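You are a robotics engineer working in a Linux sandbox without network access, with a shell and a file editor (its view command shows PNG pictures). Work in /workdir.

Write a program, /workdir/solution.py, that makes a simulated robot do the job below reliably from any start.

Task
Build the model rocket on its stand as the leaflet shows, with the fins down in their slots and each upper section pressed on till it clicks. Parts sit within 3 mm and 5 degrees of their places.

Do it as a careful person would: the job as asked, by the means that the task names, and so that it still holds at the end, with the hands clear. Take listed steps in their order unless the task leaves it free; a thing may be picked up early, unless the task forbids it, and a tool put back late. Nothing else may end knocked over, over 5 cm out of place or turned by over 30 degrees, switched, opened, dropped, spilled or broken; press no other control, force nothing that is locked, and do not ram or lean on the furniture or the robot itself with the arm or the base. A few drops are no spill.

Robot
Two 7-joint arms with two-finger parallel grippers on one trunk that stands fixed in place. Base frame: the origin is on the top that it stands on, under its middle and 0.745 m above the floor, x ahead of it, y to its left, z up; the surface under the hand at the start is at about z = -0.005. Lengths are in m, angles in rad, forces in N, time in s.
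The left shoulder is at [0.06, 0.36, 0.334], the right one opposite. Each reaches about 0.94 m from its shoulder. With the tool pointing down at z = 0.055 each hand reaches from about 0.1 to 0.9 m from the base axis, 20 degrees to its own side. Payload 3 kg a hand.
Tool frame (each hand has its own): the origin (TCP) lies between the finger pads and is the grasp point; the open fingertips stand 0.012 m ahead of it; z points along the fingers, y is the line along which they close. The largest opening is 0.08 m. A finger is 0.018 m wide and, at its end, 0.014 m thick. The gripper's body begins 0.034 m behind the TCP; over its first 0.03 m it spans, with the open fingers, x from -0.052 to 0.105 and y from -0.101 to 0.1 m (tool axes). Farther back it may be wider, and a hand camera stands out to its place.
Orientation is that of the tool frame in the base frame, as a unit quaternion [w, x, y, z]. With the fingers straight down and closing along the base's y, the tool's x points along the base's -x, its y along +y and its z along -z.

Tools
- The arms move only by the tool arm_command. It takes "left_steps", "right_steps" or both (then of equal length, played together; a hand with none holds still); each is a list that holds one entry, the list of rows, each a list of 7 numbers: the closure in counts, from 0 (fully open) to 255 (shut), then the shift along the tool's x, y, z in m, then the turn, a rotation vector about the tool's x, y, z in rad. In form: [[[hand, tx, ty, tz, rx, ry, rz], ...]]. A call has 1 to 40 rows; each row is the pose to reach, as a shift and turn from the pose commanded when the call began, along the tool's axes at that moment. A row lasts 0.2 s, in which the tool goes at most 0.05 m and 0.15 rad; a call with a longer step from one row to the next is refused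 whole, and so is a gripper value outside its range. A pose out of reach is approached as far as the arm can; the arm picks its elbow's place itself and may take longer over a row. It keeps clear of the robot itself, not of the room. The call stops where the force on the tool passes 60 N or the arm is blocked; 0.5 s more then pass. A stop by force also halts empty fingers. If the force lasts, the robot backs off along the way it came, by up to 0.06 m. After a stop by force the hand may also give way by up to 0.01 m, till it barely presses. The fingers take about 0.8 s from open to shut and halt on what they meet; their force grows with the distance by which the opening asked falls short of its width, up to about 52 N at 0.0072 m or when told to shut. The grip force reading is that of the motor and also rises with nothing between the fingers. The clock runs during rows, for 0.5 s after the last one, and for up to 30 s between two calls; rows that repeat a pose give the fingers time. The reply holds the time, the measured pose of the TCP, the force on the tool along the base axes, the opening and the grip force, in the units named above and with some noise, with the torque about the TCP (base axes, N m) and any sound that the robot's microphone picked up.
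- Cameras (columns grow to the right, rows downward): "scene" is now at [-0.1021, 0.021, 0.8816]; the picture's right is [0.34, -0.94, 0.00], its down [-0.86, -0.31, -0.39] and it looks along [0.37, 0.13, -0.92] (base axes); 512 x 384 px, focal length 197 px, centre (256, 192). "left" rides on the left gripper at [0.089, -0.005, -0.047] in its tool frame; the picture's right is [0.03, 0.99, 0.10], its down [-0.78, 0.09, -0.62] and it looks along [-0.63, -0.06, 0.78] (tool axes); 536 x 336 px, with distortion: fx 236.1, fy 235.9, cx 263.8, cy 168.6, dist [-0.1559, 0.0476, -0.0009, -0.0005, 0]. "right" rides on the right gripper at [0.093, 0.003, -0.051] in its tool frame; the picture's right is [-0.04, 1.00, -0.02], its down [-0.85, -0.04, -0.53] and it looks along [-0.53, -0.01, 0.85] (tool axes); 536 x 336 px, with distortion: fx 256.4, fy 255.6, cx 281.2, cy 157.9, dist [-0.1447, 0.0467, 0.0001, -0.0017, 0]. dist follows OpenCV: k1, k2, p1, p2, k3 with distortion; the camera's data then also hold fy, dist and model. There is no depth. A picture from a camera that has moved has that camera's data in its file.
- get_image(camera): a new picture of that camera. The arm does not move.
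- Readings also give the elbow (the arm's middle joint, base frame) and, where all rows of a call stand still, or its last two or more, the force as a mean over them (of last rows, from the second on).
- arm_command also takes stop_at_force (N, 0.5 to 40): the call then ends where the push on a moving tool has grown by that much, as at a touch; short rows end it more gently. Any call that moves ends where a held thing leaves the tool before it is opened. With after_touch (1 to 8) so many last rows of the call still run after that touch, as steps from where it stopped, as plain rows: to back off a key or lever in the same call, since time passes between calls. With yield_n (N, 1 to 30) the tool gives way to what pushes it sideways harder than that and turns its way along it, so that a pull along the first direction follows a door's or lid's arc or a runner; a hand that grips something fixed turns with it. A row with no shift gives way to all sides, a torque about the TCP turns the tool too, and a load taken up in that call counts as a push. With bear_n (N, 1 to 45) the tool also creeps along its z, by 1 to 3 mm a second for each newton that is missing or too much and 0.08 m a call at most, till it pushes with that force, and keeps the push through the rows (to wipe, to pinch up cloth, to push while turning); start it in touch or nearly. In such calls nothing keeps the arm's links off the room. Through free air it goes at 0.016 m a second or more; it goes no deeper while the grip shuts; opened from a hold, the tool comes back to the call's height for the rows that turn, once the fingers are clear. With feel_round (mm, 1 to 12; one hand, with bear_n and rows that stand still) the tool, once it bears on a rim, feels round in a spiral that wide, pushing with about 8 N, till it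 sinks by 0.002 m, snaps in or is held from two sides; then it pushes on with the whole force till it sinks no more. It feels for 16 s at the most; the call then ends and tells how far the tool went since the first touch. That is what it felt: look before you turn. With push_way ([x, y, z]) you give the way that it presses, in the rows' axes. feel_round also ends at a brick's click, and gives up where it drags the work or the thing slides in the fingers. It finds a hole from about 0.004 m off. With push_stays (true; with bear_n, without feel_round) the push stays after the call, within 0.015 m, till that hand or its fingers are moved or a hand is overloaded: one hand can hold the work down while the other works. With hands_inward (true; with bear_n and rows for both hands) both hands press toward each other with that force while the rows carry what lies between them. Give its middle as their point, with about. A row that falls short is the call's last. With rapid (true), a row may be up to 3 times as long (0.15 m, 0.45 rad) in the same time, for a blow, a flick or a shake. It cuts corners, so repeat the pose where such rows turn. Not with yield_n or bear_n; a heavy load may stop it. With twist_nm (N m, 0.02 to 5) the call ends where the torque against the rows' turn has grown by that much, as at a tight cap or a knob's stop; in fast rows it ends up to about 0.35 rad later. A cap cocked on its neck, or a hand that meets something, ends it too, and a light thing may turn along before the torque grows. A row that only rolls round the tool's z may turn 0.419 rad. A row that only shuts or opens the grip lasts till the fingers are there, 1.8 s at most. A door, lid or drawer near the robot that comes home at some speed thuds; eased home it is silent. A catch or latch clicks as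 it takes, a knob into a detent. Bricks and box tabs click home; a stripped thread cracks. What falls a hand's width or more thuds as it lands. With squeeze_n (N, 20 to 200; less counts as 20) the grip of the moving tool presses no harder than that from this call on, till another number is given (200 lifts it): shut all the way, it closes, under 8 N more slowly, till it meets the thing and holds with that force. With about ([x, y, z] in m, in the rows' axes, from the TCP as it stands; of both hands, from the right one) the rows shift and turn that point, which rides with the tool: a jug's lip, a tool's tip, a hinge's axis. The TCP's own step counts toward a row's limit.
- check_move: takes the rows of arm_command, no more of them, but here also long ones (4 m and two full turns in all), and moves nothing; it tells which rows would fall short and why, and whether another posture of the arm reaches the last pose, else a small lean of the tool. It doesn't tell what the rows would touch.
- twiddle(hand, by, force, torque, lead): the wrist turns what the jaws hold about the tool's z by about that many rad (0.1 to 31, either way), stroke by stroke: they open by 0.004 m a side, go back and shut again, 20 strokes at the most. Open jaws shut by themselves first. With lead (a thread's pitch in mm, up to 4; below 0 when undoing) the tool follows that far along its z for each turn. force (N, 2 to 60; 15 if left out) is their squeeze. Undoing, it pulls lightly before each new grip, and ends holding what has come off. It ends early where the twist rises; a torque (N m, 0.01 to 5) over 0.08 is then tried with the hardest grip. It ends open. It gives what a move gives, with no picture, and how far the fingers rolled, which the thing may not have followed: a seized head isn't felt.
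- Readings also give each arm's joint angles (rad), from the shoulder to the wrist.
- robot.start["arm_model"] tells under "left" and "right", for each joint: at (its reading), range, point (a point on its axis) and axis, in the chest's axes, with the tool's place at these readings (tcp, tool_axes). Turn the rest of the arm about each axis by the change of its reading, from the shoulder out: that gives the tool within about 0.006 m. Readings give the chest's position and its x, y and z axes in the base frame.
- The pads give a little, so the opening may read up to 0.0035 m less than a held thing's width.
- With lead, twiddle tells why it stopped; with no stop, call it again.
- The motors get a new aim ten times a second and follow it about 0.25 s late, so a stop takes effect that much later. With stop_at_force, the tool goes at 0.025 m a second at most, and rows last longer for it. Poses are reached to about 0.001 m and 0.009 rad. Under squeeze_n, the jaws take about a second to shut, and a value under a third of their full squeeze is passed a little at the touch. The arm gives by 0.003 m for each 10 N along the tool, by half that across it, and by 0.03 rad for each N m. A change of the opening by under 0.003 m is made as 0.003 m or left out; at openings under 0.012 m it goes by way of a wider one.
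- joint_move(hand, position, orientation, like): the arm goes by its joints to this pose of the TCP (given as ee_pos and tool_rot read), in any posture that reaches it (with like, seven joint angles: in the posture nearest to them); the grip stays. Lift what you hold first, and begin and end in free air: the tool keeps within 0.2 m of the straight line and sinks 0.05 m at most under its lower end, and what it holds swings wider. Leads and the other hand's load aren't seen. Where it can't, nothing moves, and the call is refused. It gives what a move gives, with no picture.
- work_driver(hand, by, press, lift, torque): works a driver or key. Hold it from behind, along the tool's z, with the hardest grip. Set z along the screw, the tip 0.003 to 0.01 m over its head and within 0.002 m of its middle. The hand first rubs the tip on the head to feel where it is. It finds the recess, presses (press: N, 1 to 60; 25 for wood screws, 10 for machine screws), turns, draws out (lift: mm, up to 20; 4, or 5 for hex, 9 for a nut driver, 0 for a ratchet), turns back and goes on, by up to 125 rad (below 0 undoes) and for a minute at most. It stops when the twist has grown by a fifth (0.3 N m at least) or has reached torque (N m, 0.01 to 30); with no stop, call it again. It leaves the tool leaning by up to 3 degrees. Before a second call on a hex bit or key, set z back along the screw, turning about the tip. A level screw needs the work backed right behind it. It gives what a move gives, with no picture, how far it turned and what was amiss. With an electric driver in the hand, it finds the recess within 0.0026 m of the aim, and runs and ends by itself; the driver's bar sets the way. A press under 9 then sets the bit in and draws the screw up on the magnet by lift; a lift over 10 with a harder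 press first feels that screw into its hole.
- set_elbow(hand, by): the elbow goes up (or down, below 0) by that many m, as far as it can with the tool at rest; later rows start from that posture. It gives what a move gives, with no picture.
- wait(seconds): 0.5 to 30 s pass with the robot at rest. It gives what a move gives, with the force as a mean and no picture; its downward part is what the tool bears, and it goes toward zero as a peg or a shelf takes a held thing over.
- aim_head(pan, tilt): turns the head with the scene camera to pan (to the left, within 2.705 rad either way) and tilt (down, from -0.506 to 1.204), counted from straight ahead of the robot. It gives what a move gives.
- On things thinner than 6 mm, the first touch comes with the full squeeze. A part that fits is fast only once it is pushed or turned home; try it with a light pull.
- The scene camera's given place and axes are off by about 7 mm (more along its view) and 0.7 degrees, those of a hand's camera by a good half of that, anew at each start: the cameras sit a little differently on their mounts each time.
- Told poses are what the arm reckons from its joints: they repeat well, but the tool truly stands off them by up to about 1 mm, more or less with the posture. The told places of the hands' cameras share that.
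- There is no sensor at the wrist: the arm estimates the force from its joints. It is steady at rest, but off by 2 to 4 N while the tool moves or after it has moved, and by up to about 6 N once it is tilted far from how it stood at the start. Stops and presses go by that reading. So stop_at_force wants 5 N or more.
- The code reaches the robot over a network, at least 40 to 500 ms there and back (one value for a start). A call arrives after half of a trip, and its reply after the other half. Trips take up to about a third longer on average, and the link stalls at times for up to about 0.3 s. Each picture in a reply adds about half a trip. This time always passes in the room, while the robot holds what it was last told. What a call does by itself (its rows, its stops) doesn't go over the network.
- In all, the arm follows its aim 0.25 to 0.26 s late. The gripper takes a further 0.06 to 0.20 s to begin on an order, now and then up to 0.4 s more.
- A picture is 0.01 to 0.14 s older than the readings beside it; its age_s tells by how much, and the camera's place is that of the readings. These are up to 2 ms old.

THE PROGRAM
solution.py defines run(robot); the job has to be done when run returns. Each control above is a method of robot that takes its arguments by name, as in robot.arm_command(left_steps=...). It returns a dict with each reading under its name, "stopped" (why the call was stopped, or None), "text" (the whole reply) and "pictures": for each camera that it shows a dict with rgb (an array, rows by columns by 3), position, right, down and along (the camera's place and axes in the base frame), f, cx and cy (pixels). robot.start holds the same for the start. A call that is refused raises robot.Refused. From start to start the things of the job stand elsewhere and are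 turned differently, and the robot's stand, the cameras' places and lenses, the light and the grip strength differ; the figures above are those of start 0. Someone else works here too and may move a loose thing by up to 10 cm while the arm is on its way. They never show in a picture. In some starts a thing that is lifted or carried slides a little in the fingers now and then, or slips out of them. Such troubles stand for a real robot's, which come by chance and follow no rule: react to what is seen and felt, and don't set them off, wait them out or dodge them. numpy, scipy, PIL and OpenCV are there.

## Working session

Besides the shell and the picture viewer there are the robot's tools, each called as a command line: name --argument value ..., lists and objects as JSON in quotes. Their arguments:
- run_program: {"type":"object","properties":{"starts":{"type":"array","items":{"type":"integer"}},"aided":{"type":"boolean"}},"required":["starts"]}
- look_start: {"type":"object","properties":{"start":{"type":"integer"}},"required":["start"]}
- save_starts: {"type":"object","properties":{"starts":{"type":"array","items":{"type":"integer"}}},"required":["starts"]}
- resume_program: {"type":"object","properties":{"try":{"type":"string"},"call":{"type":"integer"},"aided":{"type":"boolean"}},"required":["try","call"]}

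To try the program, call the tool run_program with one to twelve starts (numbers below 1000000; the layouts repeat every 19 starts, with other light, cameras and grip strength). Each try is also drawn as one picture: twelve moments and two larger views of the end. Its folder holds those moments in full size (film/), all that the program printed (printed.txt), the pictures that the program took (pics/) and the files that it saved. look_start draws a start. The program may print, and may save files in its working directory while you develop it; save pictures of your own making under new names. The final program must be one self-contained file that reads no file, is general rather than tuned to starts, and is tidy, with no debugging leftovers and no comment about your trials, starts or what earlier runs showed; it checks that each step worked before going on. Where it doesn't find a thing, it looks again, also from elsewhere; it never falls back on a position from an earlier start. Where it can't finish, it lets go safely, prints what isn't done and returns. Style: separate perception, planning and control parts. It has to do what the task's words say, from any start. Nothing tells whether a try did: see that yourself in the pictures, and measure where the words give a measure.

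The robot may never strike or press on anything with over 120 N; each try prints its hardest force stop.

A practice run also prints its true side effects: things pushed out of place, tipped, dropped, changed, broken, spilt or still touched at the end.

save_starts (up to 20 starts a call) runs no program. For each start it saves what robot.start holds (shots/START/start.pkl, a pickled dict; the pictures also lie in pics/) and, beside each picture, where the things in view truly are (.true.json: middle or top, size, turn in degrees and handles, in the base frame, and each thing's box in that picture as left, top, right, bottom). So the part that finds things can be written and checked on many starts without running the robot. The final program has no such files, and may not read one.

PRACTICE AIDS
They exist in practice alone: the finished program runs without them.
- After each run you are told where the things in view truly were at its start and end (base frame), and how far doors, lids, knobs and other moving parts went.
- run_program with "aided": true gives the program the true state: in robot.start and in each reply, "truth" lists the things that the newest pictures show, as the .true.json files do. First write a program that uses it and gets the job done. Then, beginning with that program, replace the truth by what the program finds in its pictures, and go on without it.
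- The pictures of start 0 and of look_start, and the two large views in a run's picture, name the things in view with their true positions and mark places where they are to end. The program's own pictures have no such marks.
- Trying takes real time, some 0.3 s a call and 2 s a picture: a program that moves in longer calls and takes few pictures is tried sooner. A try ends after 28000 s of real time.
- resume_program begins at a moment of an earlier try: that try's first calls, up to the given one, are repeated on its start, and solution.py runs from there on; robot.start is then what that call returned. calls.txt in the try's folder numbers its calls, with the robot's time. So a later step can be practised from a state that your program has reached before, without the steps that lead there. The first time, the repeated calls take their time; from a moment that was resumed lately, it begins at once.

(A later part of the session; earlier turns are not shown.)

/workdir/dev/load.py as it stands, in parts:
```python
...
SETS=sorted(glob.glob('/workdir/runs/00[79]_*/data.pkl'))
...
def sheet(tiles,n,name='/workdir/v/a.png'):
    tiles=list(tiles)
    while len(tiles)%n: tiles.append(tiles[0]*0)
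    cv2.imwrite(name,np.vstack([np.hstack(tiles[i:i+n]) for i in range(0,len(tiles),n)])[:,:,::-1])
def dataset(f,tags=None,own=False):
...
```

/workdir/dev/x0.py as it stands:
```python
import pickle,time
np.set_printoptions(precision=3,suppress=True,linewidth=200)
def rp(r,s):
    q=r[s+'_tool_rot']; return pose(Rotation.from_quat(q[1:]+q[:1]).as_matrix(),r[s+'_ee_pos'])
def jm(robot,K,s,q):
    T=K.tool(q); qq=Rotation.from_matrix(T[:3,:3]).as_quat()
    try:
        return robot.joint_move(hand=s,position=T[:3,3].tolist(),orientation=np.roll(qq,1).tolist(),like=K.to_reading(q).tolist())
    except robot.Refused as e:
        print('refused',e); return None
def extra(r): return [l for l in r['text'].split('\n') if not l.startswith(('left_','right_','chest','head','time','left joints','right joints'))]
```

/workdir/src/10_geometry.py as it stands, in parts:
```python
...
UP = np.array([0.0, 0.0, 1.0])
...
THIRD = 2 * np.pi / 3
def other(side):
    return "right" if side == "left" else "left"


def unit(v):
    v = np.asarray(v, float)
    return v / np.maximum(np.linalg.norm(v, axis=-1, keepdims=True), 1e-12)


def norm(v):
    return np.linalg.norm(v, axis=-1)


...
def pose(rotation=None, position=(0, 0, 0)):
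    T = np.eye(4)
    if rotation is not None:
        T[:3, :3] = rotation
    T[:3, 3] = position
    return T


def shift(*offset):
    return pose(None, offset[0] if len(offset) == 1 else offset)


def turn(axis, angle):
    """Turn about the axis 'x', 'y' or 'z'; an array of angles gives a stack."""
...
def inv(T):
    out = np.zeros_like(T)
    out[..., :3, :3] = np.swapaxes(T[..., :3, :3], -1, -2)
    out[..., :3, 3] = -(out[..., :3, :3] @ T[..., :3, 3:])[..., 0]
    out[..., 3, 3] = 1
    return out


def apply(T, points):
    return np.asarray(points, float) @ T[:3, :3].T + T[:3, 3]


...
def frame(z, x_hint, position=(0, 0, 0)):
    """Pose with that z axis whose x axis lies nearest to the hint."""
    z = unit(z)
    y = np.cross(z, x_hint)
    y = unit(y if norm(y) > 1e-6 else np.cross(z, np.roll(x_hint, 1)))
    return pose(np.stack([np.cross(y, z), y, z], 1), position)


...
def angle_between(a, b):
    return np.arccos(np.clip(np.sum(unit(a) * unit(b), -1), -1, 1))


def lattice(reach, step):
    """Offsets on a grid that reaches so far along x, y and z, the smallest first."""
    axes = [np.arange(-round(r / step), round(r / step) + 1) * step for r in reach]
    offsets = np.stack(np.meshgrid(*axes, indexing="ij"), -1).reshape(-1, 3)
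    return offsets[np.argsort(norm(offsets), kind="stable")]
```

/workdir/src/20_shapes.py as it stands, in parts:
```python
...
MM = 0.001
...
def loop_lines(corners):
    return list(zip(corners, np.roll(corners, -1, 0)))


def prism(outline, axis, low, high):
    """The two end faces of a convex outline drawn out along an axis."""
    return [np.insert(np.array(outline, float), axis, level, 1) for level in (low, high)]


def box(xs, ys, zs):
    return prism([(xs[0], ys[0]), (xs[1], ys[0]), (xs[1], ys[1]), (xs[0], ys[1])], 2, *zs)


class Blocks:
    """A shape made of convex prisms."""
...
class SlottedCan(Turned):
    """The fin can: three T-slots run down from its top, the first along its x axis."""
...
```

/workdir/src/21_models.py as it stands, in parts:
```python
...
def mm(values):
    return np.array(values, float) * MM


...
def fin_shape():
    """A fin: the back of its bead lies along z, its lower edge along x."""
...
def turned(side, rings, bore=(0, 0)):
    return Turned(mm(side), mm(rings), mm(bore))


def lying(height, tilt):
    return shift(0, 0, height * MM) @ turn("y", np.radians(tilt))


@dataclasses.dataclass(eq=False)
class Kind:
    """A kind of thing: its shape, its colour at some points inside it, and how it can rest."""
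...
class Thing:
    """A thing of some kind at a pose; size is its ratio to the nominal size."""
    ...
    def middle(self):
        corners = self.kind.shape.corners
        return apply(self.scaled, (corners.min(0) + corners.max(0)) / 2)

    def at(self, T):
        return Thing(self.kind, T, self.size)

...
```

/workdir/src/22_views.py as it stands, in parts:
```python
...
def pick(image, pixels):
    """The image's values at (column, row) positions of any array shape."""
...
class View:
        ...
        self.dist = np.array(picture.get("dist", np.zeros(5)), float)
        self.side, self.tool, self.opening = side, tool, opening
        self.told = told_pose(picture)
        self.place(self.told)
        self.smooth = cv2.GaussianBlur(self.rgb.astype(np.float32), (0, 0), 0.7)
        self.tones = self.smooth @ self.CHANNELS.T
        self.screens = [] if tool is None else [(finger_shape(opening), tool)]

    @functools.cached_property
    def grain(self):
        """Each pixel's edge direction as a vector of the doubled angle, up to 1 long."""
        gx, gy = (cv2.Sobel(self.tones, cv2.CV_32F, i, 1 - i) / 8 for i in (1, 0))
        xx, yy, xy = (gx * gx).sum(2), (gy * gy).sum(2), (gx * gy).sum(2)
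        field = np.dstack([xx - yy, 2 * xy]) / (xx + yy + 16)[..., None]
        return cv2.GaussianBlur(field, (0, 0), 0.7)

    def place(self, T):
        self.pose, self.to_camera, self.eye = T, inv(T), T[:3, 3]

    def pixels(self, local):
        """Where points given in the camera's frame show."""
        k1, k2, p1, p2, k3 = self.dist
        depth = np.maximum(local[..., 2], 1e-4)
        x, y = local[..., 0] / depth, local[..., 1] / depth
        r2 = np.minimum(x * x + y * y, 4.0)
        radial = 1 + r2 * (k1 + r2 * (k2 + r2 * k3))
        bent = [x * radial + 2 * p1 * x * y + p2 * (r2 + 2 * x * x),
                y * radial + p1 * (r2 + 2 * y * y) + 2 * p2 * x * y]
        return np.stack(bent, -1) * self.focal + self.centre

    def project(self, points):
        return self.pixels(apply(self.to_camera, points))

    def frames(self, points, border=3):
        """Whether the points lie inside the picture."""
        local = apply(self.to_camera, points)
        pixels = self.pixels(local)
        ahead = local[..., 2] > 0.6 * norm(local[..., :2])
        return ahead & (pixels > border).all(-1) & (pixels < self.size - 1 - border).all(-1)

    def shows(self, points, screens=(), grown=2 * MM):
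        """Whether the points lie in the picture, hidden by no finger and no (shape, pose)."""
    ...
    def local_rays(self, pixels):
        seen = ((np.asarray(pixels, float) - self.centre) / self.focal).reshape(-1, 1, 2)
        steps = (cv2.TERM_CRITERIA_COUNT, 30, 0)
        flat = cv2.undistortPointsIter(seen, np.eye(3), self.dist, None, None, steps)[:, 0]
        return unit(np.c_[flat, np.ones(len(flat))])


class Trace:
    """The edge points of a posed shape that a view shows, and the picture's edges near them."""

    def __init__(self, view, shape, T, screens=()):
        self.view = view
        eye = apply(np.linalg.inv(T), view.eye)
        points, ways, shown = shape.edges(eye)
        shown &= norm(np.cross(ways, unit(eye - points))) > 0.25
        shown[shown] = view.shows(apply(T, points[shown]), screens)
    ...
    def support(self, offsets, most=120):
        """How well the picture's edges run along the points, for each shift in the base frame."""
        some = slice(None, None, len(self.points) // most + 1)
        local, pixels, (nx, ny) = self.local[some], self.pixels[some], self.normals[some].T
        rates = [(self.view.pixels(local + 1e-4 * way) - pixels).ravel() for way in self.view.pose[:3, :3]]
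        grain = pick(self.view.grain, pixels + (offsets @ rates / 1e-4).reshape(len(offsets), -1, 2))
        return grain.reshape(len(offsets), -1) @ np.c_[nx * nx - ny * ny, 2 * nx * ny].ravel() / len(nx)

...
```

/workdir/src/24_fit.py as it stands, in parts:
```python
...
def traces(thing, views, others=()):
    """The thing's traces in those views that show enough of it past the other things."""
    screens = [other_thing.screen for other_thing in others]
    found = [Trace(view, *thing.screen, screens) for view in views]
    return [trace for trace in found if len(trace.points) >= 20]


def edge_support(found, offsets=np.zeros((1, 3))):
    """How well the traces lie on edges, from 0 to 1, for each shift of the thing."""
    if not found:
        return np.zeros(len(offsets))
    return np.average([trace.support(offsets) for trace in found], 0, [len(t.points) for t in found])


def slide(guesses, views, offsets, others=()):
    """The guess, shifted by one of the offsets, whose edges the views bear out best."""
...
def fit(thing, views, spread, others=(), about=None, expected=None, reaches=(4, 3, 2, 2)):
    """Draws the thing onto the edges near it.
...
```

```bash
cd /workdir && python3 - <<'EOF'
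s=open('src/21_models.py').read()
a=s.index('@dataclasses.dataclass(eq=False)\nclass Kind'); b=s.index('@dataclasses.dataclass(eq=False)\nclass Thing')
s=s[:a]+'''def easel_shape():
    """A leaflet: a board that leans back over its base plate, the front edge on -y."""
    board = [(-210, -96, 1), (210, -96, 1), (210, 58, 265), (-210, 58, 265)]
    plate = [(210, -96, 2), (210, 96, 2), (-210, 96, 2), (-210, -96, 2)]
    prisms = [prism(mm([(-96, 0), (-92, 0), (60, 264), (57, 266)]), 0, -0.21, 0.21),
              prism(mm([(-92, 0), (94, 0), (22, 195)]), 0, -0.15, 0.15),
              box((-0.21, 0.21), (-0.096, 0.096), (0, 0.002))]
    return Blocks(prisms, 12 * MM, mm(loop_lines(board) + loop_lines(plate)[:3]))


@dataclasses.dataclass(eq=False)
class Kind:
    """A kind of thing.

    It shows its colour at the spots, which lie on its skin if they are moved out by rim. Round
    the first of them the colour is widest: girth bounds that radius. rests are the poses in
    which it can lie on a table, the usual one first."""

    name: str
    shape: object
    colour: str = None
    spots: np.ndarray = None
    girth: tuple = None
    rests: tuple = (np.eye(4),)
    rim: float = 0.0


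def on_axis(*heights):
    return mm([(0, 0, z) for z in heights])


STAND = Kind("stand", turned(
    [(60.2, 0), (60.2, 14.9), (12.8, 14.91), (12.8, 30.9), (6.9, 30.91), (6.9, 70.1), (5.6, 71.9)],
    [(60.2, 2.2), (60.2, 14.9), (12.8, 15.8), (13, 30.9), (6.9, 30.9), (6.9, 70.1), (5.6, 71.9)]))
CAN = Kind("fin can", SlottedCan(*mm([21, 46.8, 18, 58.9, 7.2, 11.1, 16, 4.25, 2.4, 6])),
           "black", on_axis(20, 5, 12, 28), (4, 32), (np.eye(4), lying(21, 90)))
FIN = Kind("fin", fin_shape(), "red", mm([(17, 0, 17), (3, 0, 35), (3, 0, 20), (15, 0, 30), (40, 0, 15)]),
           (5, 22), tuple(shift(0, 0, 3.9 * MM) @ turn("y", 0.04) @ turn("x", side * np.pi / 2)
                          for side in (1, -1)))
TUBE = Kind("body tube", turned(
    [(21.15, 0), (21.15, 85), (16.4, 85.01), (16.4, 96.8)],
    [(21.15, z) for z in (0, 58.2, 67.9, 71.2, 74, 85)] + [(18.5, 0), (16.4, 85), (16.4, 96.8)], (18.4, 14)),
    "red", on_axis(63, 61, 65), (1.5, 11), (lying(21, 90), np.eye(4)), 20 * MM)
BAY = Kind("payload bay", turned(
    [(21, 0), (21, 22.2), (16, 42.3), (16, 50), (13, 50.01), (13, 59.8)],
    [(21, 0), (16.8, 0), (16, 50), (13, 50), (13, 59.8)], (16.8, 14)),
    "blue", on_axis(22, 5, 35, 45, 55), (10, 30), (lying(24, 100), lying(21, 90), np.eye(4)))
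CONE = Kind("nose cone", turned(
    [(15.95, 0), (15.95, 19), (15.4, 27), (13.7, 38), (11.5, 48), (8.5, 57), (5.3, 62.5), (2, 65.5)],
    [(15.95, 0)], (13.4, 12)),
    "red", on_axis(20, 4, 32, 45, 57), (9, 24), (lying(16.3, 94), np.eye(4)))
HOLDER = Kind("fin holder", Blocks([box(*mm([(-70, 70), (-17, 17), (0, 17.4)]))], 3 * MM), "wood",
              mm([(25, 0, 16)] + [(x, y, 16) for x in (-63, -25, 25, 63) for y in (-9, 9)]), (7, 28))
LEAFLET = Kind("leaflet", easel_shape(), "paper",
               mm([(x, -96 + 154 * t, 265 * t) for x in range(-195, 200, 78) for t in (.07, .35, .65, .93)]))


'''+s[b:]
open('src/21_models.py','w').write(s)
s=open('src/22_views.py').read()
s=s.replace('''    def place(self, T):''','''    @functools.cached_property
    def colours(self):
        """A mask for each colour name, judged against the grey of the table."""
        top = self.smooth.max(2)
        plain = (self.smooth.min(2) > 0.7 * top) & (top > 60) & (top < 240)
        grey = np.median(self.smooth[plain][::7], 0) if plain.any() else np.float32(128)
        hue, purity, light = cv2.split(cv2.cvtColor(self.smooth / grey, cv2.COLOR_RGB2HSV))
        masks = {"red": ((hue < 22) | (hue > 338)) & (purity > 0.28) & (light > 0.2),
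                 "wood": (hue > 22) & (hue < 90) & (purity > 0.13) & (light > 0.4),
                 "blue": (hue > 195) & (hue < 245) & (purity > 0.22) & (light > 0.2),
                 "black": light < 0.5,
                 "paper": (purity < 0.2) & (light > 1.1),
                 "any": (purity > 0.35) & (light > 0.4)}
        return {name: mask.astype(np.float32) for name, mask in masks.items()}

    def place(self, T):''')
s=s.replace('''class Trace:''','''    def on_level(self, pixels, z):
        """Where the rays through the pixels meet a level; far away if they do not."""
        rays = self.local_rays(pixels) @ self.pose[:3, :3].T
        return self.eye + rays * ((z - self.eye[2]) / np.minimum(rays[:, 2:], -1e-3))


class Trace:''').replace("np.ones(len(flat))])\n\n\n    def on_level","np.ones(len(flat))])\n\n    def on_level")
s=s.replace('''        local, pixels, (nx, ny) = self.local[some], self.pixels[some], self.normals[some].T
        rates = [(self.view.pixels(local + 1e-4 * way) - pixels).ravel() for way in self.view.pose[:3, :3]]
        grain = pick(self.view.grain, pixels + (offsets @ rates / 1e-4).reshape(len(offsets), -1, 2))
''','''        nx, ny = self.normals[some].T
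        local = self.local[some] + (offsets @ self.view.pose[:3, :3])[:, None]
        grain = pick(self.view.grain, self.view.pixels(local.astype(np.float32)))
''')
s=s.replace("        return cv2.GaussianBlur(field, (0, 0), 0.7)","        return np.pad(cv2.GaussianBlur(field, (0, 0), 0.7)[1:-1, 1:-1], ((1, 1), (1, 1), (0, 0)))")
s=s.replace("k1, k2, p1, p2, k3 = self.dist\n","k1, k2, p1, p2, k3 = self.dist.tolist()\n")
open('src/22_views.py','w').write(s)
EOF
cat > src/25_find.py <<'EOF'
# ======================================================================================
# PERCEPTION: finding things on the table
# ======================================================================================

WORK_AREA = np.array([[-0.08, -0.9], [0.85, 0.9]])


def inside(area, points):
    return ((points[..., :2] > area[0]) & (points[..., :2] < area[1])).all(-1)


def colour_votes(colour, points, views, others):
    """For each point, in how many views it has that colour and in how many it shows."""
    votes, looks = np.zeros((2, len(points)))
    for view in views:
        shown = view.shows(points, [thing.screen for thing in others])
        votes += pick(view.colours[colour], view.project(points)) * shown
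        looks += shown
    return votes, looks


def colour_share(thing, views, others):
    """The share of the thing's spots that have its colour."""
    kind, sums = thing.kind, np.zeros(2)
    if kind.colour is None:
        return 1.0
    for view in views:
        outward = unit(apply(inv(thing.pose), view.eye) * [1, 1, 0])
        spots = apply(thing.scaled, kind.spots + kind.rim * outward)
        sums += np.sum(colour_votes(kind.colour, spots, [view], others), 1)
    return sums[0] / max(sums[1], 1)


def likeness(thing, views, others=()):
    """How surely the views show the thing at its pose, from 0 to 1."""
    return edge_support(traces(thing, views, others))[0] * min(1, 0.3 + 1.4 * colour_share(thing, views, others))


def nearest_views(point, views, others, count=3):
    screens = [thing.screen for thing in others]
    showing = [view for view in views if view.frames(point, 20) and view.shows(point[None], screens)[0]]
    return sorted(showing, key=lambda view: norm(view.eye - point))[:count]


def thin_out(points, merit, distance):
    """Indices of the best points that keep that distance from each other."""
    kept = []
    for i in np.argsort(-merit):
        if not kept or norm(points[kept] - points[i]).min() > distance:
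            kept.append(i)
    return kept


def colour_patches(kind, level, views, others, area):
    """Points on a level where the views agree on a patch of the kind's colour and girth."""
    points = [np.zeros((0, 3))]
    for view in views:
        radius = cv2.distanceTransform(view.colours[kind.colour].astype(np.uint8), cv2.DIST_L2, 5)
        rows, columns = np.nonzero((radius > 0) & (radius == cv2.dilate(radius, np.ones((9, 9)))))
        if len(rows):
            peaks = view.on_level(np.c_[columns, rows], level)
            girth = radius[rows, columns] * norm(peaks - view.eye) / view.focal[0] / MM
            peaks = peaks[(girth > kind.girth[0]) & (girth < kind.girth[1]) & inside(area, peaks)]
            points.append(peaks[view.shows(peaks, [thing.screen for thing in others])])
    points = np.vstack(points)
    votes, looks = colour_votes(kind.colour, points, views, others)
    agreed = votes > 0.45 * looks
    points, merit = points[agreed], (votes / (looks + 2))[agreed]
    return points[thin_out(points, merit, 0.02)]


def ring_centres(kind, size, floor, views, others, area):
    """Points of the table where the edges of an upright round thing seem to show."""
    tile = 0.09
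    offsets, points, merits = lattice([tile / 2, tile / 2, 0], 0.005), [], []
    for centre in lattice([*np.ptp(area, axis=0) / 2, 0], tile) + [*area.mean(0), floor]:
        near = nearest_views(centre, views, others)
        merit = edge_support(traces(Thing(kind, shift(centre), size), near, others), offsets)
        points.append(centre + offsets[merit.argmax()])
        merits.append(merit.max() * len(near) / (len(near) + 1))
    points = np.array(points)
    return points[thin_out(points, np.array(merits), 0.03)]


def settle(thing, views, others, doubt):
    """Fits a thing that rests on the table. doubt is how far its height and size may be off."""
    return fit(thing, views, [0.004, 0.004, doubt[0], 0, 0, 0.15, doubt[1]], others)


def find(kind, size, floor, views, others, area=WORK_AREA, doubt=(0.001, 0.0)):
    """The thing of that kind that rests on the table within the area, or None."""
    best, best_merit = None, 0.42
    for rest in kind.rests:
        model = Thing(kind, pose(rest[:3, :3], rest[:3, 3] * size), size)
        if kind.colour is None:
            anchor, places = np.zeros(3), ring_centres(kind, size, floor, views, others, area)
        else:
            anchor = apply(model.scaled, kind.spots[0]) + UP * kind.rim * (1 - rest[2, 2])
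            places = colour_patches(kind, floor + anchor[2], views, others, area)
        is_round = isinstance(kind.shape, Turned) and rest[2, 2] > 0.9
        turns = turn("z", np.arange(0, THIRD if kind is CAN else 0.1, 0.26) if is_round
                     else np.arange(0, 2 * np.pi, 0.21))
        for place in places[:6]:
            near = nearest_views(place, views, others)
            guesses = [model.at(shift(place) @ T @ shift(-anchor) @ model.pose) for T in turns]
            if near:
                thing = slide(guesses, near, lattice([0.012, 0.012, 0], 0.003), others)
                near = nearest_views(place, views, others, 6)
                thing = settle(thing, near, others, doubt)
                merit = likeness(thing, near, others)
                DEBUG.append((kind.name, thing, merit))
                if merit > best_merit:
                    best, best_merit = thing, merit
        if best_merit > 0.55:
            break
    return best


def slot_in_holder(holder, slot, size, flipped=False):
    """The pose of a fin that stands in the middle of that slot (-1, 0 or 1) of the holder."""
    across = turn("z", -np.pi / 2 if flipped else np.pi / 2)
    return holder.place(50 * slot, 0, 8) @ across @ shift(-26.5 * MM * size, 0, 0)


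def fins_in_holder(holder, size, views, others):
    """The fins that stand in the holder's slots."""
    fins = []
    for slot in (-1, 0, 1):
        guesses = [Thing(FIN, slot_in_holder(holder, slot, size, flipped), size) for flipped in (False, True)]
        near, screens = nearest_views(guesses[0].middle, views, others, 5), others + [holder] + fins
        if near:
            offsets = lattice([0.002, 0.014, 0], 0.001) @ holder.pose[:3, :3].T
            fin = fit(slide(guesses, near, offsets, screens), near, [.002, .002, .001, 0, 0, .02, 0], screens)
            DEBUG.append(("fin", fin, likeness(fin, near, screens)))
            if likeness(fin, near, screens) > 0.4:
                fins.append(fin)
    return fins


def table_lines(floor, views):
    """Long straight edges at the table's level that two views agree on, as poses along x."""
    finder, found = cv2.createLineSegmentDetector(cv2.LSD_REFINE_NONE), []
    step, origin = 0.003, np.array([-0.1, -1.1, floor])
    grid = origin + step * np.stack(np.meshgrid(np.arange(400), np.arange(730), [0]), -1)[:, :, 0]
    for number, view in enumerate(views):
        plan = pick(view.tones[..., 0].copy(), view.project(grid))
        lines = finder.detect(plan.astype(np.uint8))[0]
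        for ends in [] if lines is None else lines.reshape(-1, 2, 2):
            a, b = origin + step * np.c_[ends, [0, 0]]
            if norm(b - a) > 0.14 and view.frames((a + b) / 2):
                found.append((number, a, b))
    kept = []
    for number, a, b in sorted(found, key=lambda line: -norm(line[2] - line[1])):
        T = frame(UP, b - a, (a + b) / 2)
        mates = {n for n, *ends in found if (abs(apply(inv(T), ends)) < [0.4, 0.012, 1]).all()}
        if len(mates) > 1 and not any((abs(apply(inv(K), [a, b])) < [0.3, 0.008, 1]).all() for K in kept):
            kept.append(T)
    return kept


def find_leaflets(floor, views, others):
    """The leaflets on their easels; the front or back edge of each lies on a line of the table."""
    found = []
    for line in table_lines(floor, views):
        offsets = lattice([0.2, 0, 0], 0.006) @ line[:3, :3].T
        for yaw, edge in itertools.product((0, np.pi), (0.096, -0.096)):
            guesses = [Thing(LEAFLET, line @ turn("z", yaw) @ shift(0, edge * size, 0), size)
                       for size in np.arange(0.91, 1.1, 0.03)]
            if colour_share(guesses[3], views, others) > 0.2:
                near = nearest_views(guesses[3].middle, views, (), 5) or views
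                leaflet = fit(slide(guesses, near, offsets), near, [.01, .01, .002, 0, 0, .03, .03],
                              reaches=(8, 5, 3))
                found.append((likeness(leaflet, near), leaflet))
    kept = []
    for merit, leaflet in sorted(found, key=lambda pair: -pair[0]):
        if all(norm(leaflet.middle - known.middle) > 0.25 for known in kept):
            DEBUG.append(("leaflet", leaflet, merit))
            if merit > 0.35:
                kept.append(leaflet)
    return kept


DEBUG = []
EOF
cat > dev/t6.py <<'EOF'
exec(open('/workdir/dev/load.py').read())
for f in SETS[int(sys.argv[1])::2]:
    st,V,T,cal=dataset(f); TL={tuple(t['centre']):t for v in V for t in v.truth if t['name']=='leaflet'}
    V=[v for v in V if v.tag in ('raised','survey')]
    t=time.time(); DEBUG.clear(); n=len(table_lines(-0.005,V)); t1=time.time(); L=find_leaflets(-0.005,V,[])
    print(st,n,'%.1f %.1f'%(t1-t,time.time()-t1),'missed',[c[:2] for c in TL if all(norm(l.middle-c)>.03 for l in L)],end=' ')
    for _,l,m in DEBUG[:6]: print('| %.2f'%m,l.middle[:2].round(2),'%.0f'%(1000*min(norm(l.middle-c) for c in TL)),end=' ')
    print()
    pickle.dump([(l.pose,l.size) for l in L],open(f'/tmp/leaf{st}.pkl','wb'))
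EOF
export OMP_NUM_THREADS=1 OPENBLAS_NUM_THREADS=1; python3 dev/t6.py 0 > /tmp/a & python3 dev/t6.py 1 > /tmp/b; wait; cat /tmp/a /tmp/b
```

```text
0 38 0.7 4.0 missed [] | 0.84 [ 0.46 -0.92] 442 | 0.84 [0.57 0.41] 3 | 0.84 [ 0.56 -0.01] 4 | 0.82 [ 0.48 -0.47] 4 | 0.54 [ 1.15 -0.35] 683 | 0.44 [0.06 0.45] 514 
6 28 0.5 3.4 missed [] | 0.78 [ 0.54 -0.  ] 4 | 0.75 [0.32 0.38] 2 | 0.69 [ 0.77 -0.39] 449 | 0.24 [0.07 0.46] 263 | 0.20 [0.07 0.45] 255 | 0.19 [ 0.61 -0.72] 717 
11 33 0.5 4.0 missed [] | 0.87 [0.56 0.24] 4 | 0.85 [ 0.55 -0.21] 5 | 0.83 [ 0.56 -0.64] 4 | 0.42 [ 0.56 -1.04] 400 | 0.31 [ 0.07 -0.26] 483 | 0.31 [ 0.07 -0.26] 488 
14 32 0.5 4.4 missed [] | 0.86 [ 0.69 -0.42] 444 | 0.84 [ 0.55 -0.  ] 3 | 0.57 [0.5  0.44] 1 | 0.41 [ 0.78 -0.83] 864 | 0.29 [ 0.06 -0.47] 676 | 0.28 [0.06 0.48] 448 
17 17 0.5 2.5 missed [] | 0.83 [0.6  0.19] 1 | 0.82 [ 0.5  -0.24] 4 | 0.81 [ 0.42 -0.66] 3 | 0.23 [0.07 0.25] 540 | 0.19 [ 0.07 -0.26] 429 | 0.13 [0.33 0.37] 334 
3 23 0.5 3.0 missed [] | 0.83 [ 0.43 -0.59] 5 | 0.79 [ 0.56 -0.17] 6 | 0.75 [0.64 0.25] 4 | 0.38 [0.08 0.45] 598 | 0.19 [ 0.66 -0.71] 260 | 0.13 [0.9  0.03] 342 
8 20 0.4 2.7 missed [(0.6, -0.044)] | 0.77 [0.51 0.39] 1 | 0.29 [0.7  0.12] 195 | 0.21 [0.65 0.02] 81 | 0.20 [ 0.37 -0.73] 724 | 0.20 [0.67 0.12] 179 | 0.19 [ 0.47 -0.54] 511 
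1 29 0.6 3.7 missed [(0.745, 0.804)] | 0.89 [ 0.55 -0.06] 5 | 0.83 [0.65 0.38] 5 | 0.82 [ 0.45 -0.49] 4 | 0.52 [0.73 0.76] 44 | 0.48 [-0.05  0.36] 696 | 0.44 [ 0.07 -0.45] 378 
10 26 0.4 3.1 missed [] | 0.80 [ 0.5  -0.04] 5 | 0.78 [0.44 0.42] 3 | 0.75 [ 0.63 -0.45] 3 | 0.52 [ 0.74 -0.87] 428 | 0.39 [-0.05  0.36] 500 | 0.34 [ 0.05 -0.5 ] 578 
13 32 0.6 4.0 missed [] | 0.90 [ 0.62 -0.53] 4 | 0.86 [ 0.57 -0.09] 3 | 0.82 [0.54 0.34] 3 | 0.58 [ 0.67 -0.97] 437 | 0.39 [0.05 0.29] 487 | 0.35 [-0.05 -0.36] 669 
16 31 0.6 3.8 missed [] | 0.88 [0.48 0.36] 6 | 0.87 [ 0.7 -0.5] 5 | 0.86 [ 0.63 -0.04] 4 | 0.46 [-0.05  0.36] 530 | 0.35 [ 0.07 -0.25] 602 | 0.28 [ 0.06 -0.23] 604 
2 18 0.5 3.8 missed [] | 0.86 [0.61 0.27] 3 | 0.82 [ 0.61 -0.62] 3 | 0.76 [ 0.62 -0.17] 2 | 0.24 [0.07 0.28] 539 | 0.22 [ 0.07 -0.45] 559 | 0.12 [0.41 0.03] 290 
5 37 0.7 5.2 missed [] | 0.90 [ 0.67 -0.54] 444 | 0.80 [ 0.61 -0.1 ] 5 | 0.80 [0.49 0.32] 4 | 0.52 [-0.05 -0.35] 712 | 0.49 [ 0.75 -0.92] 836 | 0.46 [-0.05  0.36] 540 
```

```bash
cd /workdir && cat > dev/t7.py <<'EOF'
exec(open('/workdir/dev/load.py').read())
T=[]
for n,idx in ((8,(2,4,6)),(1,(2,4,5)),(14,(2,4,5))):
    st,V,_,cal=dataset([f for f in SETS if f'start{n}/' in f][0],('raised','survey'))
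    L=table_lines(-0.005,V); F=[Thing(LEAFLET,*p) for p in pickle.load(open(f'/tmp/leaf{st}.pkl','rb'))]
    for i in idx:
        v=V[i]; im=v.rgb.copy()
        for l in L:
            p=apply(l,np.linspace((-.08,0,0),(.08,0,0),20)); p=v.project(p[v.frames(p)]).round().astype(int); im[p[:,1],p[:,0]]=(255,0,255)
        for l in F:
            p=Trace(v,*l.screen).pixels.round().astype(int)
            for q in p: cv2.circle(im,tuple(map(int,q)),1,(0,255,0))
        T.append(im)
sheet(T,3)
EOF
python3 dev/t7.py
```

```text
(no output)
```

View /workdir/v/a.png

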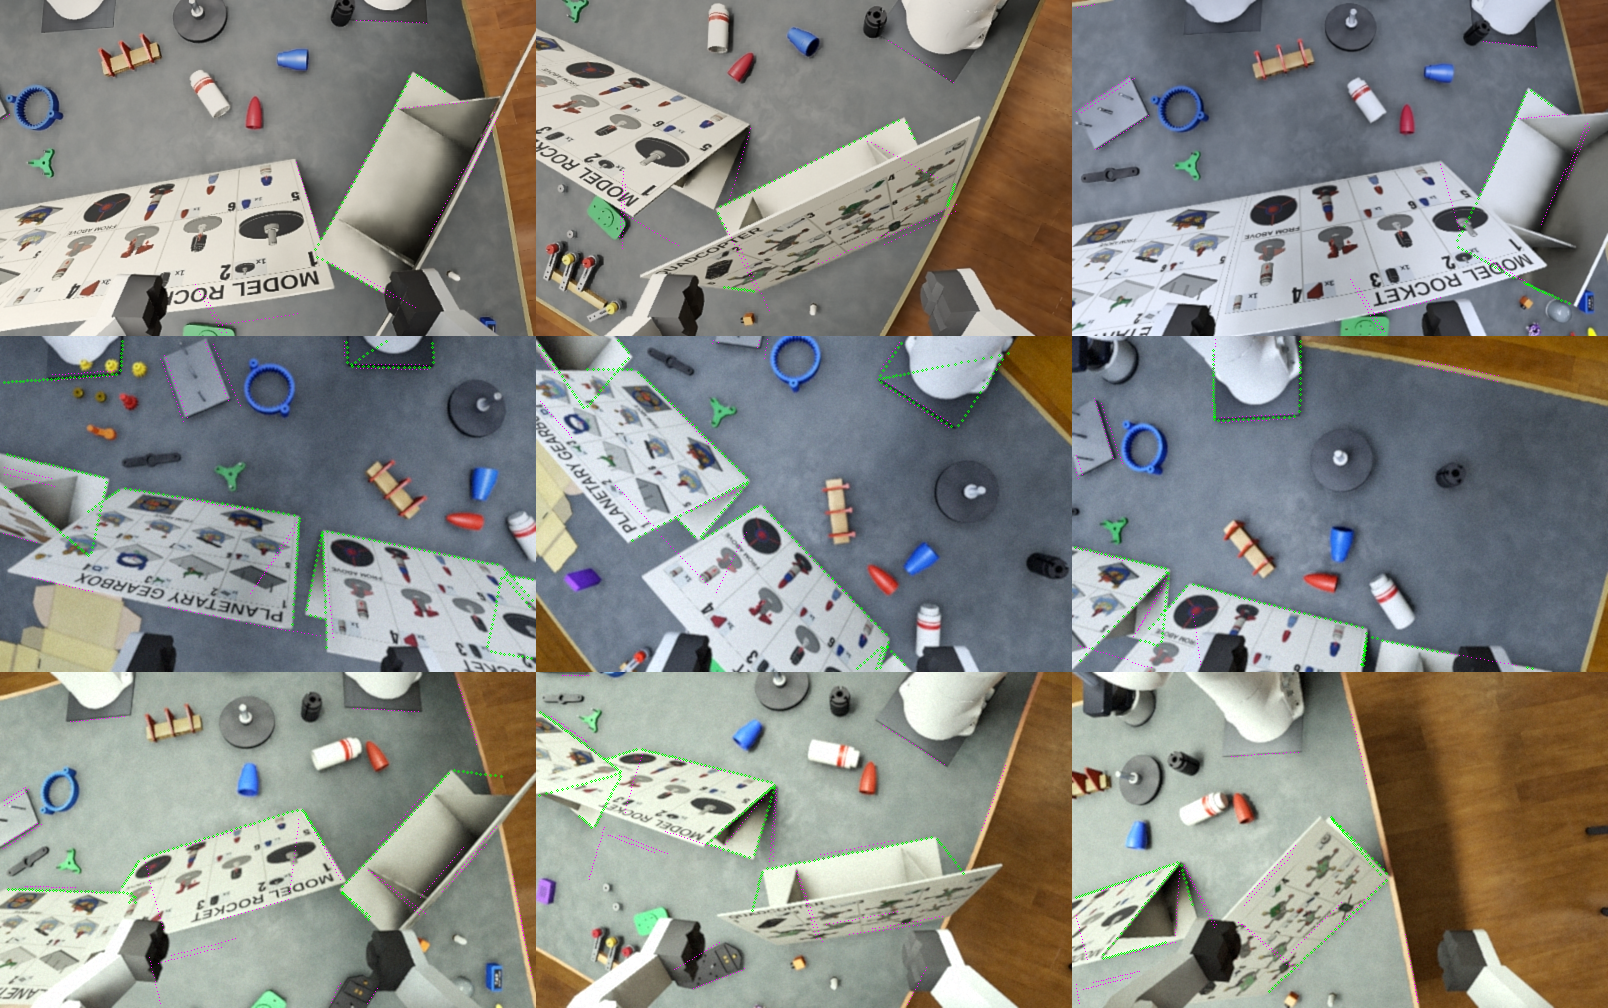

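```bash
cd /workdir && python3 - <<'EOF'
s=open('src/21_models.py').read()
s=s.replace('''    board = [(-210, -96, 1), (210, -96, 1), (210, 58, 265), (-210, 58, 265)]''','''    board = [(-210, -96, 2), (210, -96, 2), (210, 57, 265), (-210, 57, 265)]''')
s=s.replace("[(-96, 0), (-92, 0), (60, 264), (57, 266)]","[(-96, 2), (-92, 0), (60, 263), (57, 265)]")
open('src/21_models.py','w').write(s)
s=open('src/25_find.py').read()
s=s.replace('''as poses along x."""''','''as (pose along x, length)."""''')
s=s.replace("step, origin = 0.003, np.array([-0.1, -1.1, floor])","step, origin = 0.003, np.array([0.1, -1.1, floor])").replace("np.arange(400), np.arange(730)","np.arange(320), np.arange(730)")
s=s.replace("< [0.3, 0.008, 1]).all() for K in kept):\n            kept.append(T)","< [length / 2 + 0.1, 0.008, 1]).all()\n                                      for K, length in kept):\n            kept.append((T, norm(b - a)))")
s=s.replace("    for line in table_lines(floor, views):\n        offsets = lattice([0.2, 0, 0], 0.006)","    for line, length in table_lines(floor, views):\n        offsets = lattice([abs(length / 2 - 0.21) + 0.1, 0, 0], 0.006)")
s=s.replace("            if merit > 0.35:\n","            if merit > 0.38 and leaflet.middle[0] > 0.2:\n")
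open('src/25_find.py','w').write(s)
EOF
export OMP_NUM_THREADS=1 OPENBLAS_NUM_THREADS=1; python3 dev/t6.py 0 > /tmp/a & python3 dev/t6.py 1 > /tmp/b; wait; cat /tmp/a /tmp/b | cut -c1-190
cat > dev/t8.py <<'EOF'
exec(open('/workdir/dev/load.py').read())
for f in SETS[int(sys.argv[1])::2]:
    st,V,T,cal=dataset(f,('raised','survey'))
    O=[Thing(LEAFLET,*p) for p in pickle.load(open(f'/tmp/leaf{st}.pkl','rb'))]
    print(st,'z %.1f s %.3f'%(cal['z']*1000,cal['s']))
    def err(t): return min(norm(t.middle-u.middle)*1000+(20*angle_between(t.pose[:3,2],u.pose[:3,2]))+(20*angle_between(t.pose[:3,0],u.pose[:3,0]) if t.kind is FIN else 0) for u in T if u.kind is t.kind)
    for k in (HOLDER,FIN,TUBE,CONE,BAY,CAN,STAND):
        t=time.time(); DEBUG.clear()
        if k is FIN: r=fins_in_holder(O[-1],1.0,V,O[:-1]); O+=r
        else:
            r=find(k,1.0,-0.005,V,O,doubt=(.004,.04))
            if r: O.append(r)
        print('  ',k.name[-4:],'%.1fs'%(time.time()-t),' '.join('%.2f/%.0f'%(m,err(x)) for _,x,m in sorted(DEBUG,key=lambda d:-d[2])[:3]),end=';')
    print()
EOF
python3 dev/t8.py 0 > /tmp/a & python3 dev/t8.py 1 > /tmp/b; wait; cat /tmp/a /tmp/b
```

```text
0 31 0.6 4.6 missed [] | 0.86 [ 0.46 -0.92] 441 | 0.84 [0.57 0.41] 3 | 0.84 [ 0.56 -0.01] 3 | 0.82 [ 0.48 -0.47] 2 | 0.43 [0.06 0.45] 514 | 0.35 [0.05 0.44] 515 
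6 25 0.5 3.2 missed [] | 0.76 [ 0.54 -0.  ] 1 | 0.72 [ 0.77 -0.39] 448 | 0.72 [0.32 0.38] 3 | 0.35 [1.01 0.51] 696 | 0.31 [ 0.06 -0.46] 660 | 0.22 [ 0.57 -0.8 ] 798 
11 30 0.5 5.1 missed [] | 0.87 [0.56 0.24] 4 | 0.85 [ 0.55 -0.21] 3 | 0.83 [ 0.56 -0.64] 3 | 0.44 [ 0.56 -1.05] 405 | 0.29 [ 0.06 -0.25] 493 | 0.26 [ 0.06 -0.24] 491 
14 30 0.5 4.7 missed [] | 0.79 [ 0.54 -0.  ] 2 | 0.57 [ 0.69 -0.41] 436 | 0.48 [0.5  0.44] 1 | 0.40 [ 0.8  -0.85] 883 | 0.30 [ 0.06 -0.47] 677 | 0.26 [0.05 0.34] 460 
17 12 0.4 2.1 missed [] | 0.83 [0.61 0.19] 2 | 0.82 [ 0.5  -0.24] 2 | 0.82 [ 0.42 -0.66] 1 | 0.22 [0.07 0.25] 539 | 0.18 [ 0.07 -0.26] 430 | 0.10 [ 0.06 -0.26] 439 
3 22 0.4 3.0 missed [] | 0.79 [ 0.43 -0.59] 2 | 0.79 [0.64 0.25] 4 | 0.78 [ 0.56 -0.17] 1 | 0.36 [0.08 0.45] 599 | 0.35 [0.07 0.45] 604 | 0.12 [ 0.71 -0.6 ] 281 
8 12 0.3 2.0 missed [] | 0.78 [0.51 0.39] 2 | 0.74 [ 0.6  -0.04] 2 | 0.17 [0.06 0.33] 459 | 0.17 [ 0.38 -0.74] 730 | 0.14 [ 0.46 -0.53] 506 | 0.13 [ 0.47 -0.54] 514 
1 22 0.6 4.2 missed [] | 0.89 [ 0.55 -0.06] 3 | 0.86 [0.65 0.38] 2 | 0.82 [ 0.45 -0.49] 4 | 0.46 [0.76 0.8 ] 25 | 0.41 [ 0.07 -0.45] 378 | 0.40 [ 0.07 -0.45] 383 
10 20 0.4 3.0 missed [] | 0.77 [0.44 0.42] 2 | 0.75 [ 0.63 -0.45] 2 | 0.74 [ 0.5  -0.04] 3 | 0.52 [ 0.74 -0.86] 426 | 0.32 [ 0.06 -0.49] 574 | 0.29 [0.06 0.25] 420 
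13 24 0.5 3.8 missed [] | 0.88 [ 0.62 -0.53] 2 | 0.86 [ 0.56 -0.09] 1 | 0.80 [0.54 0.34] 3 | 0.44 [ 0.66 -0.96] 431 | 0.33 [0.05 0.29] 484 | 0.20 [ 0.24 -0.79] 458 
16 21 0.5 3.3 missed [] | 0.88 [ 0.69 -0.5 ] 4 | 0.87 [ 0.63 -0.04] 3 | 0.85 [0.48 0.36] 4 | 0.40 [ 0.06 -0.22] 605 | 0.38 [ 0.06 -0.23] 603 | 0.33 [0.07 0.47] 426 
2 19 0.4 3.9 missed [] | 0.85 [0.61 0.26] 2 | 0.76 [ 0.61 -0.61] 3 | 0.75 [ 0.62 -0.17] 1 | 0.24 [0.07 0.29] 535 | 0.21 [ 0.07 -0.45] 559 | 0.11 [0.41 0.03] 291 
5 25 0.5 4.0 missed [] | 0.87 [ 0.67 -0.53] 443 | 0.83 [ 0.61 -0.1 ] 2 | 0.80 [0.49 0.32] 3 | 0.37 [ 0.05 -0.49] 688 | 0.32 [ 0.06 -0.22] 569 | 0.27 [0.06 0.48] 454 
0 z -4.9 s 0.951
   lder 1.5s 0.44/1 0.44/1 0.37/280;   fin 0.3s 0.61/1 0.59/2 0.58/1;   tube 3.4s 0.55/1 0.26/399 0.22/413;   cone 0.5s 0.79/2 0.41/916;    bay 2.7s 0.58/1 0.58/1 0.14/443;    can 5.6s 0.45/0 0.45/0 0.43/226;   tand 3.8s 0.61/0 0.25/796 0.23/324;
6 z -3.5 s 0.984
   lder 1.4s 0.46/0 0.46/0 0.27/22;   fin 0.3s 0.60/1 0.57/1 0.56/1;   tube 3.9s 0.18/475 0.11/590 0.10/421;   cone 1.3s 0.79/1 0.34/914 0.34/904;    bay 2.5s 0.60/1 0.21/747 0.17/819;    can 1.9s 0.59/0 0.58/0 0.24/10;   tand 3.2s 0.60/1 0.30/855 0.22/293;
11 z -7.3 s 0.973
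   lder 1.4s 0.48/0 0.44/1 0.43/750;   fin 0.3s 0.58/0 0.57/0 0.56/0;   tube 3.4s 0.60/0 0.09/362 0.09/264;   cone 0.5s 0.78/1 0.33/972;    bay 6.4s 0.48/1 0.29/52 0.27/54;    can 5.4s 0.52/0 0.28/37 0.26/712;   tand 3.4s 0.56/0 0.24/689 0.24/214;
14 z -3.1 s 1.053
   lder 1.5s 0.44/1 0.44/1 0.33/20;   fin 0.3s 0.62/1 0.59/1 0.59/2;   tube 3.7s 0.60/0 0.60/0 0.23/885;   cone 0.8s 0.77/1 0.52/1133 0.41/1135;    bay 2.7s 0.66/2 0.16/570 0.14/456;    can 5.9s 0.52/0 0.52/0 0.25/642;   tand 3.4s 0.64/1 0.27/493 0.25/789;
17 z -2.0 s 0.965
   lder 1.1s 0.48/1 0.48/1 0.10/891;   fin 0.3s 0.61/1 0.59/1 0.59/1;   tube 3.9s 0.60/1 0.60/1 0.26/411;   cone 0.8s 0.84/2 0.39/1114 0.39/63;    bay 2.8s 0.57/1 0.52/0 0.52/0;    can 5.8s 0.47/1 0.28/413 0.26/439;   tand 3.1s 0.62/0 0.25/253 0.22/485;
3 z -9.9 s 1.048
   lder 1.3s 0.42/753 0.36/753 0.33/1;   fin 0.1s 0.00/284 0.00/269 0.00/259;   tube 4.3s 0.51/1 0.18/178 0.13/207;   cone 1.5s 0.86/1 0.42/62 0.25/403;    bay 2.4s 0.57/1 0.56/1 0.25/309;    can 4.8s 0.50/1 0.49/1 0.36/432;   tand 2.6s 0.65/2 0.30/203 0.24/693;
8 z -0.2 s 0.989
   lder 1.2s 0.41/1 0.41/1 0.24/788;   fin 0.1s 0.00/397 0.00/387 0.00/381;   tube 3.4s 0.57/1 0.57/1 0.24/210;   cone 1.2s 0.80/1 0.53/896 0.29/850;    bay 2.2s 0.56/2 0.56/2 0.22/47;    can 4.4s 0.46/1 0.34/13 0.30/172;   tand 2.7s 0.58/1 0.24/753 0.20/319;
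1 z -8.5 s 1.043
   lder 1.6s 0.55/1 0.51/1 0.34/699;   fin 0.3s 0.48/2 0.45/2 0.45/2;   tube 4.6s 0.54/2 0.54/2 0.22/347;   cone 1.1s 0.88/2 0.31/800 0.24/870;    bay 6.7s 0.15/522 0.11/546 0.10/458;    can 5.0s 0.49/2 0.43/5 0.37/40;   tand 3.0s 0.59/1 0.24/596 0.21/251;
10 z -5.2 s 0.981
   lder 1.5s 0.40/17 0.40/17 0.38/25;   fin 0.0s 0.00/939 0.00/894 0.00/849;   tube 3.5s 0.60/1 0.29/350 0.22/235;   cone 1.1s 0.78/1 0.43/64 0.42/1092;    bay 2.3s 0.66/1 0.12/753 0.12/709;    can 5.4s 0.51/1 0.51/1 0.26/638;   tand 3.2s 0.62/0 0.27/681 0.25/216;
13 z -2.7 s 1.020
   lder 1.4s 0.37/1 0.34/2 0.29/23;   fin 0.0s 0.00/841 0.00/890 0.00/939;   tube 3.4s 0.64/1 0.17/232 0.13/354;   cone 1.2s 0.87/1 0.39/58 0.38/778;    bay 2.4s 0.64/1 0.23/520 0.19/510;    can 5.4s 0.49/1 0.48/1 0.27/648;   tand 3.2s 0.61/1 0.27/303 0.25/625;
16 z -9.5 s 0.999
   lder 1.3s 0.44/0 0.42/0 0.36/861;   fin 0.3s 0.61/1 0.58/1 0.57/1;   tube 4.6s 0.54/1 0.21/156 0.14/180;   cone 1.3s 0.84/2 0.44/61 0.31/958;    bay 6.0s 0.49/1 0.32/51 0.30/52;    can 3.9s 0.49/1 0.49/1 0.32/647;   tand 3.2s 0.61/1 0.25/448 0.23/346;
2 z -1.8 s 0.954
   lder 1.3s 0.52/3 0.52/3 0.41/798;   fin 0.3s 0.65/2 0.58/2 0.56/2;   tube 3.5s 0.60/2 0.60/2 0.17/436;   cone 0.4s 0.82/1 0.40/790 0.00/972;    bay 6.1s 0.45/1 0.37/7 0.24/55;    can 5.9s 0.50/1 0.46/1 0.32/392;   tand 2.9s 0.63/1 0.31/1120 0.30/319;
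5 z -9.9 s 0.978
   lder 1.4s 0.41/0 0.40/1 0.37/336;   fin 0.1s 0.00/467 0.00/505 0.00/544;   tube 3.5s 0.19/301 0.16/863 0.14/540;   cone 1.3s 0.84/1 0.82/0 0.41/61;    bay 2.0s 0.57/1 0.21/553 0.20/586;    can 4.4s 0.48/0 0.47/0 0.28/343;   tand 3.1s 0.60/1 0.26/448 0.22/189;
```

```bash
cd /workdir && cat > dev/t7.py <<'EOF'
exec(open('/workdir/dev/load.py').read())
T=[]
for n,k in ((6,TUBE),(5,TUBE),(1,BAY),(10,HOLDER),(3,HOLDER)):
    st,V,O,cal=dataset([f for f in SETS if f'start{n}/' in f][0],('raised','survey'))
    t=[o for o in O if o.kind is k][0]; N=nearest_views(t.middle,V,[],4)
    for v in (N+N)[:4]:
        c=v.project(t.middle); T.append(tile(v,[],c,90,200,1)); v.rgb=(np.dstack([v.colours[k.colour]]*3)*255).astype(np.uint8); T.append(tile(v,[],c,90,200,1)); v.rgb=v.picture['rgb']
sheet(T,8)
R={}
for f in SETS:
    st,V,O,cal=dataset(f)
    for v in V:
        for t in O:
            if st!=8 and v.side and norm(v.eye-t.middle)<.22 and v.frames(t.middle,30):
                R.setdefault(t.kind.name,[]).append((edge_support(traces(t,[v],[o for o in O if o is not t]))[0],colour_share(t,[v],[o for o in O if o is not t])))
for k in R: print(k,*np.percentile(R[k],[0,5,50,95],axis=0).T)
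EOF
python3 dev/t7.py
```

```text
stand [0.537 0.565 0.656 0.767] [1. 1. 1. 1.]
nose cone [0.792 0.866 0.923 0.968] [0.738 0.8   1.    1.   ]
fin can [-0.004  0.37   0.599  0.703] [0. 0. 1. 1.]
body tube [0.573 0.648 0.791 0.876] [1. 1. 1. 1.]
fin [0.    0.575 0.752 0.866] [0.  0.8 1.  1. ]
payload bay [0.484 0.57  0.733 0.825] [0.8 0.8 1.  1. ]
fin holder [0.    0.564 0.807 0.936] [0.    0.714 1.    1.   ]
```

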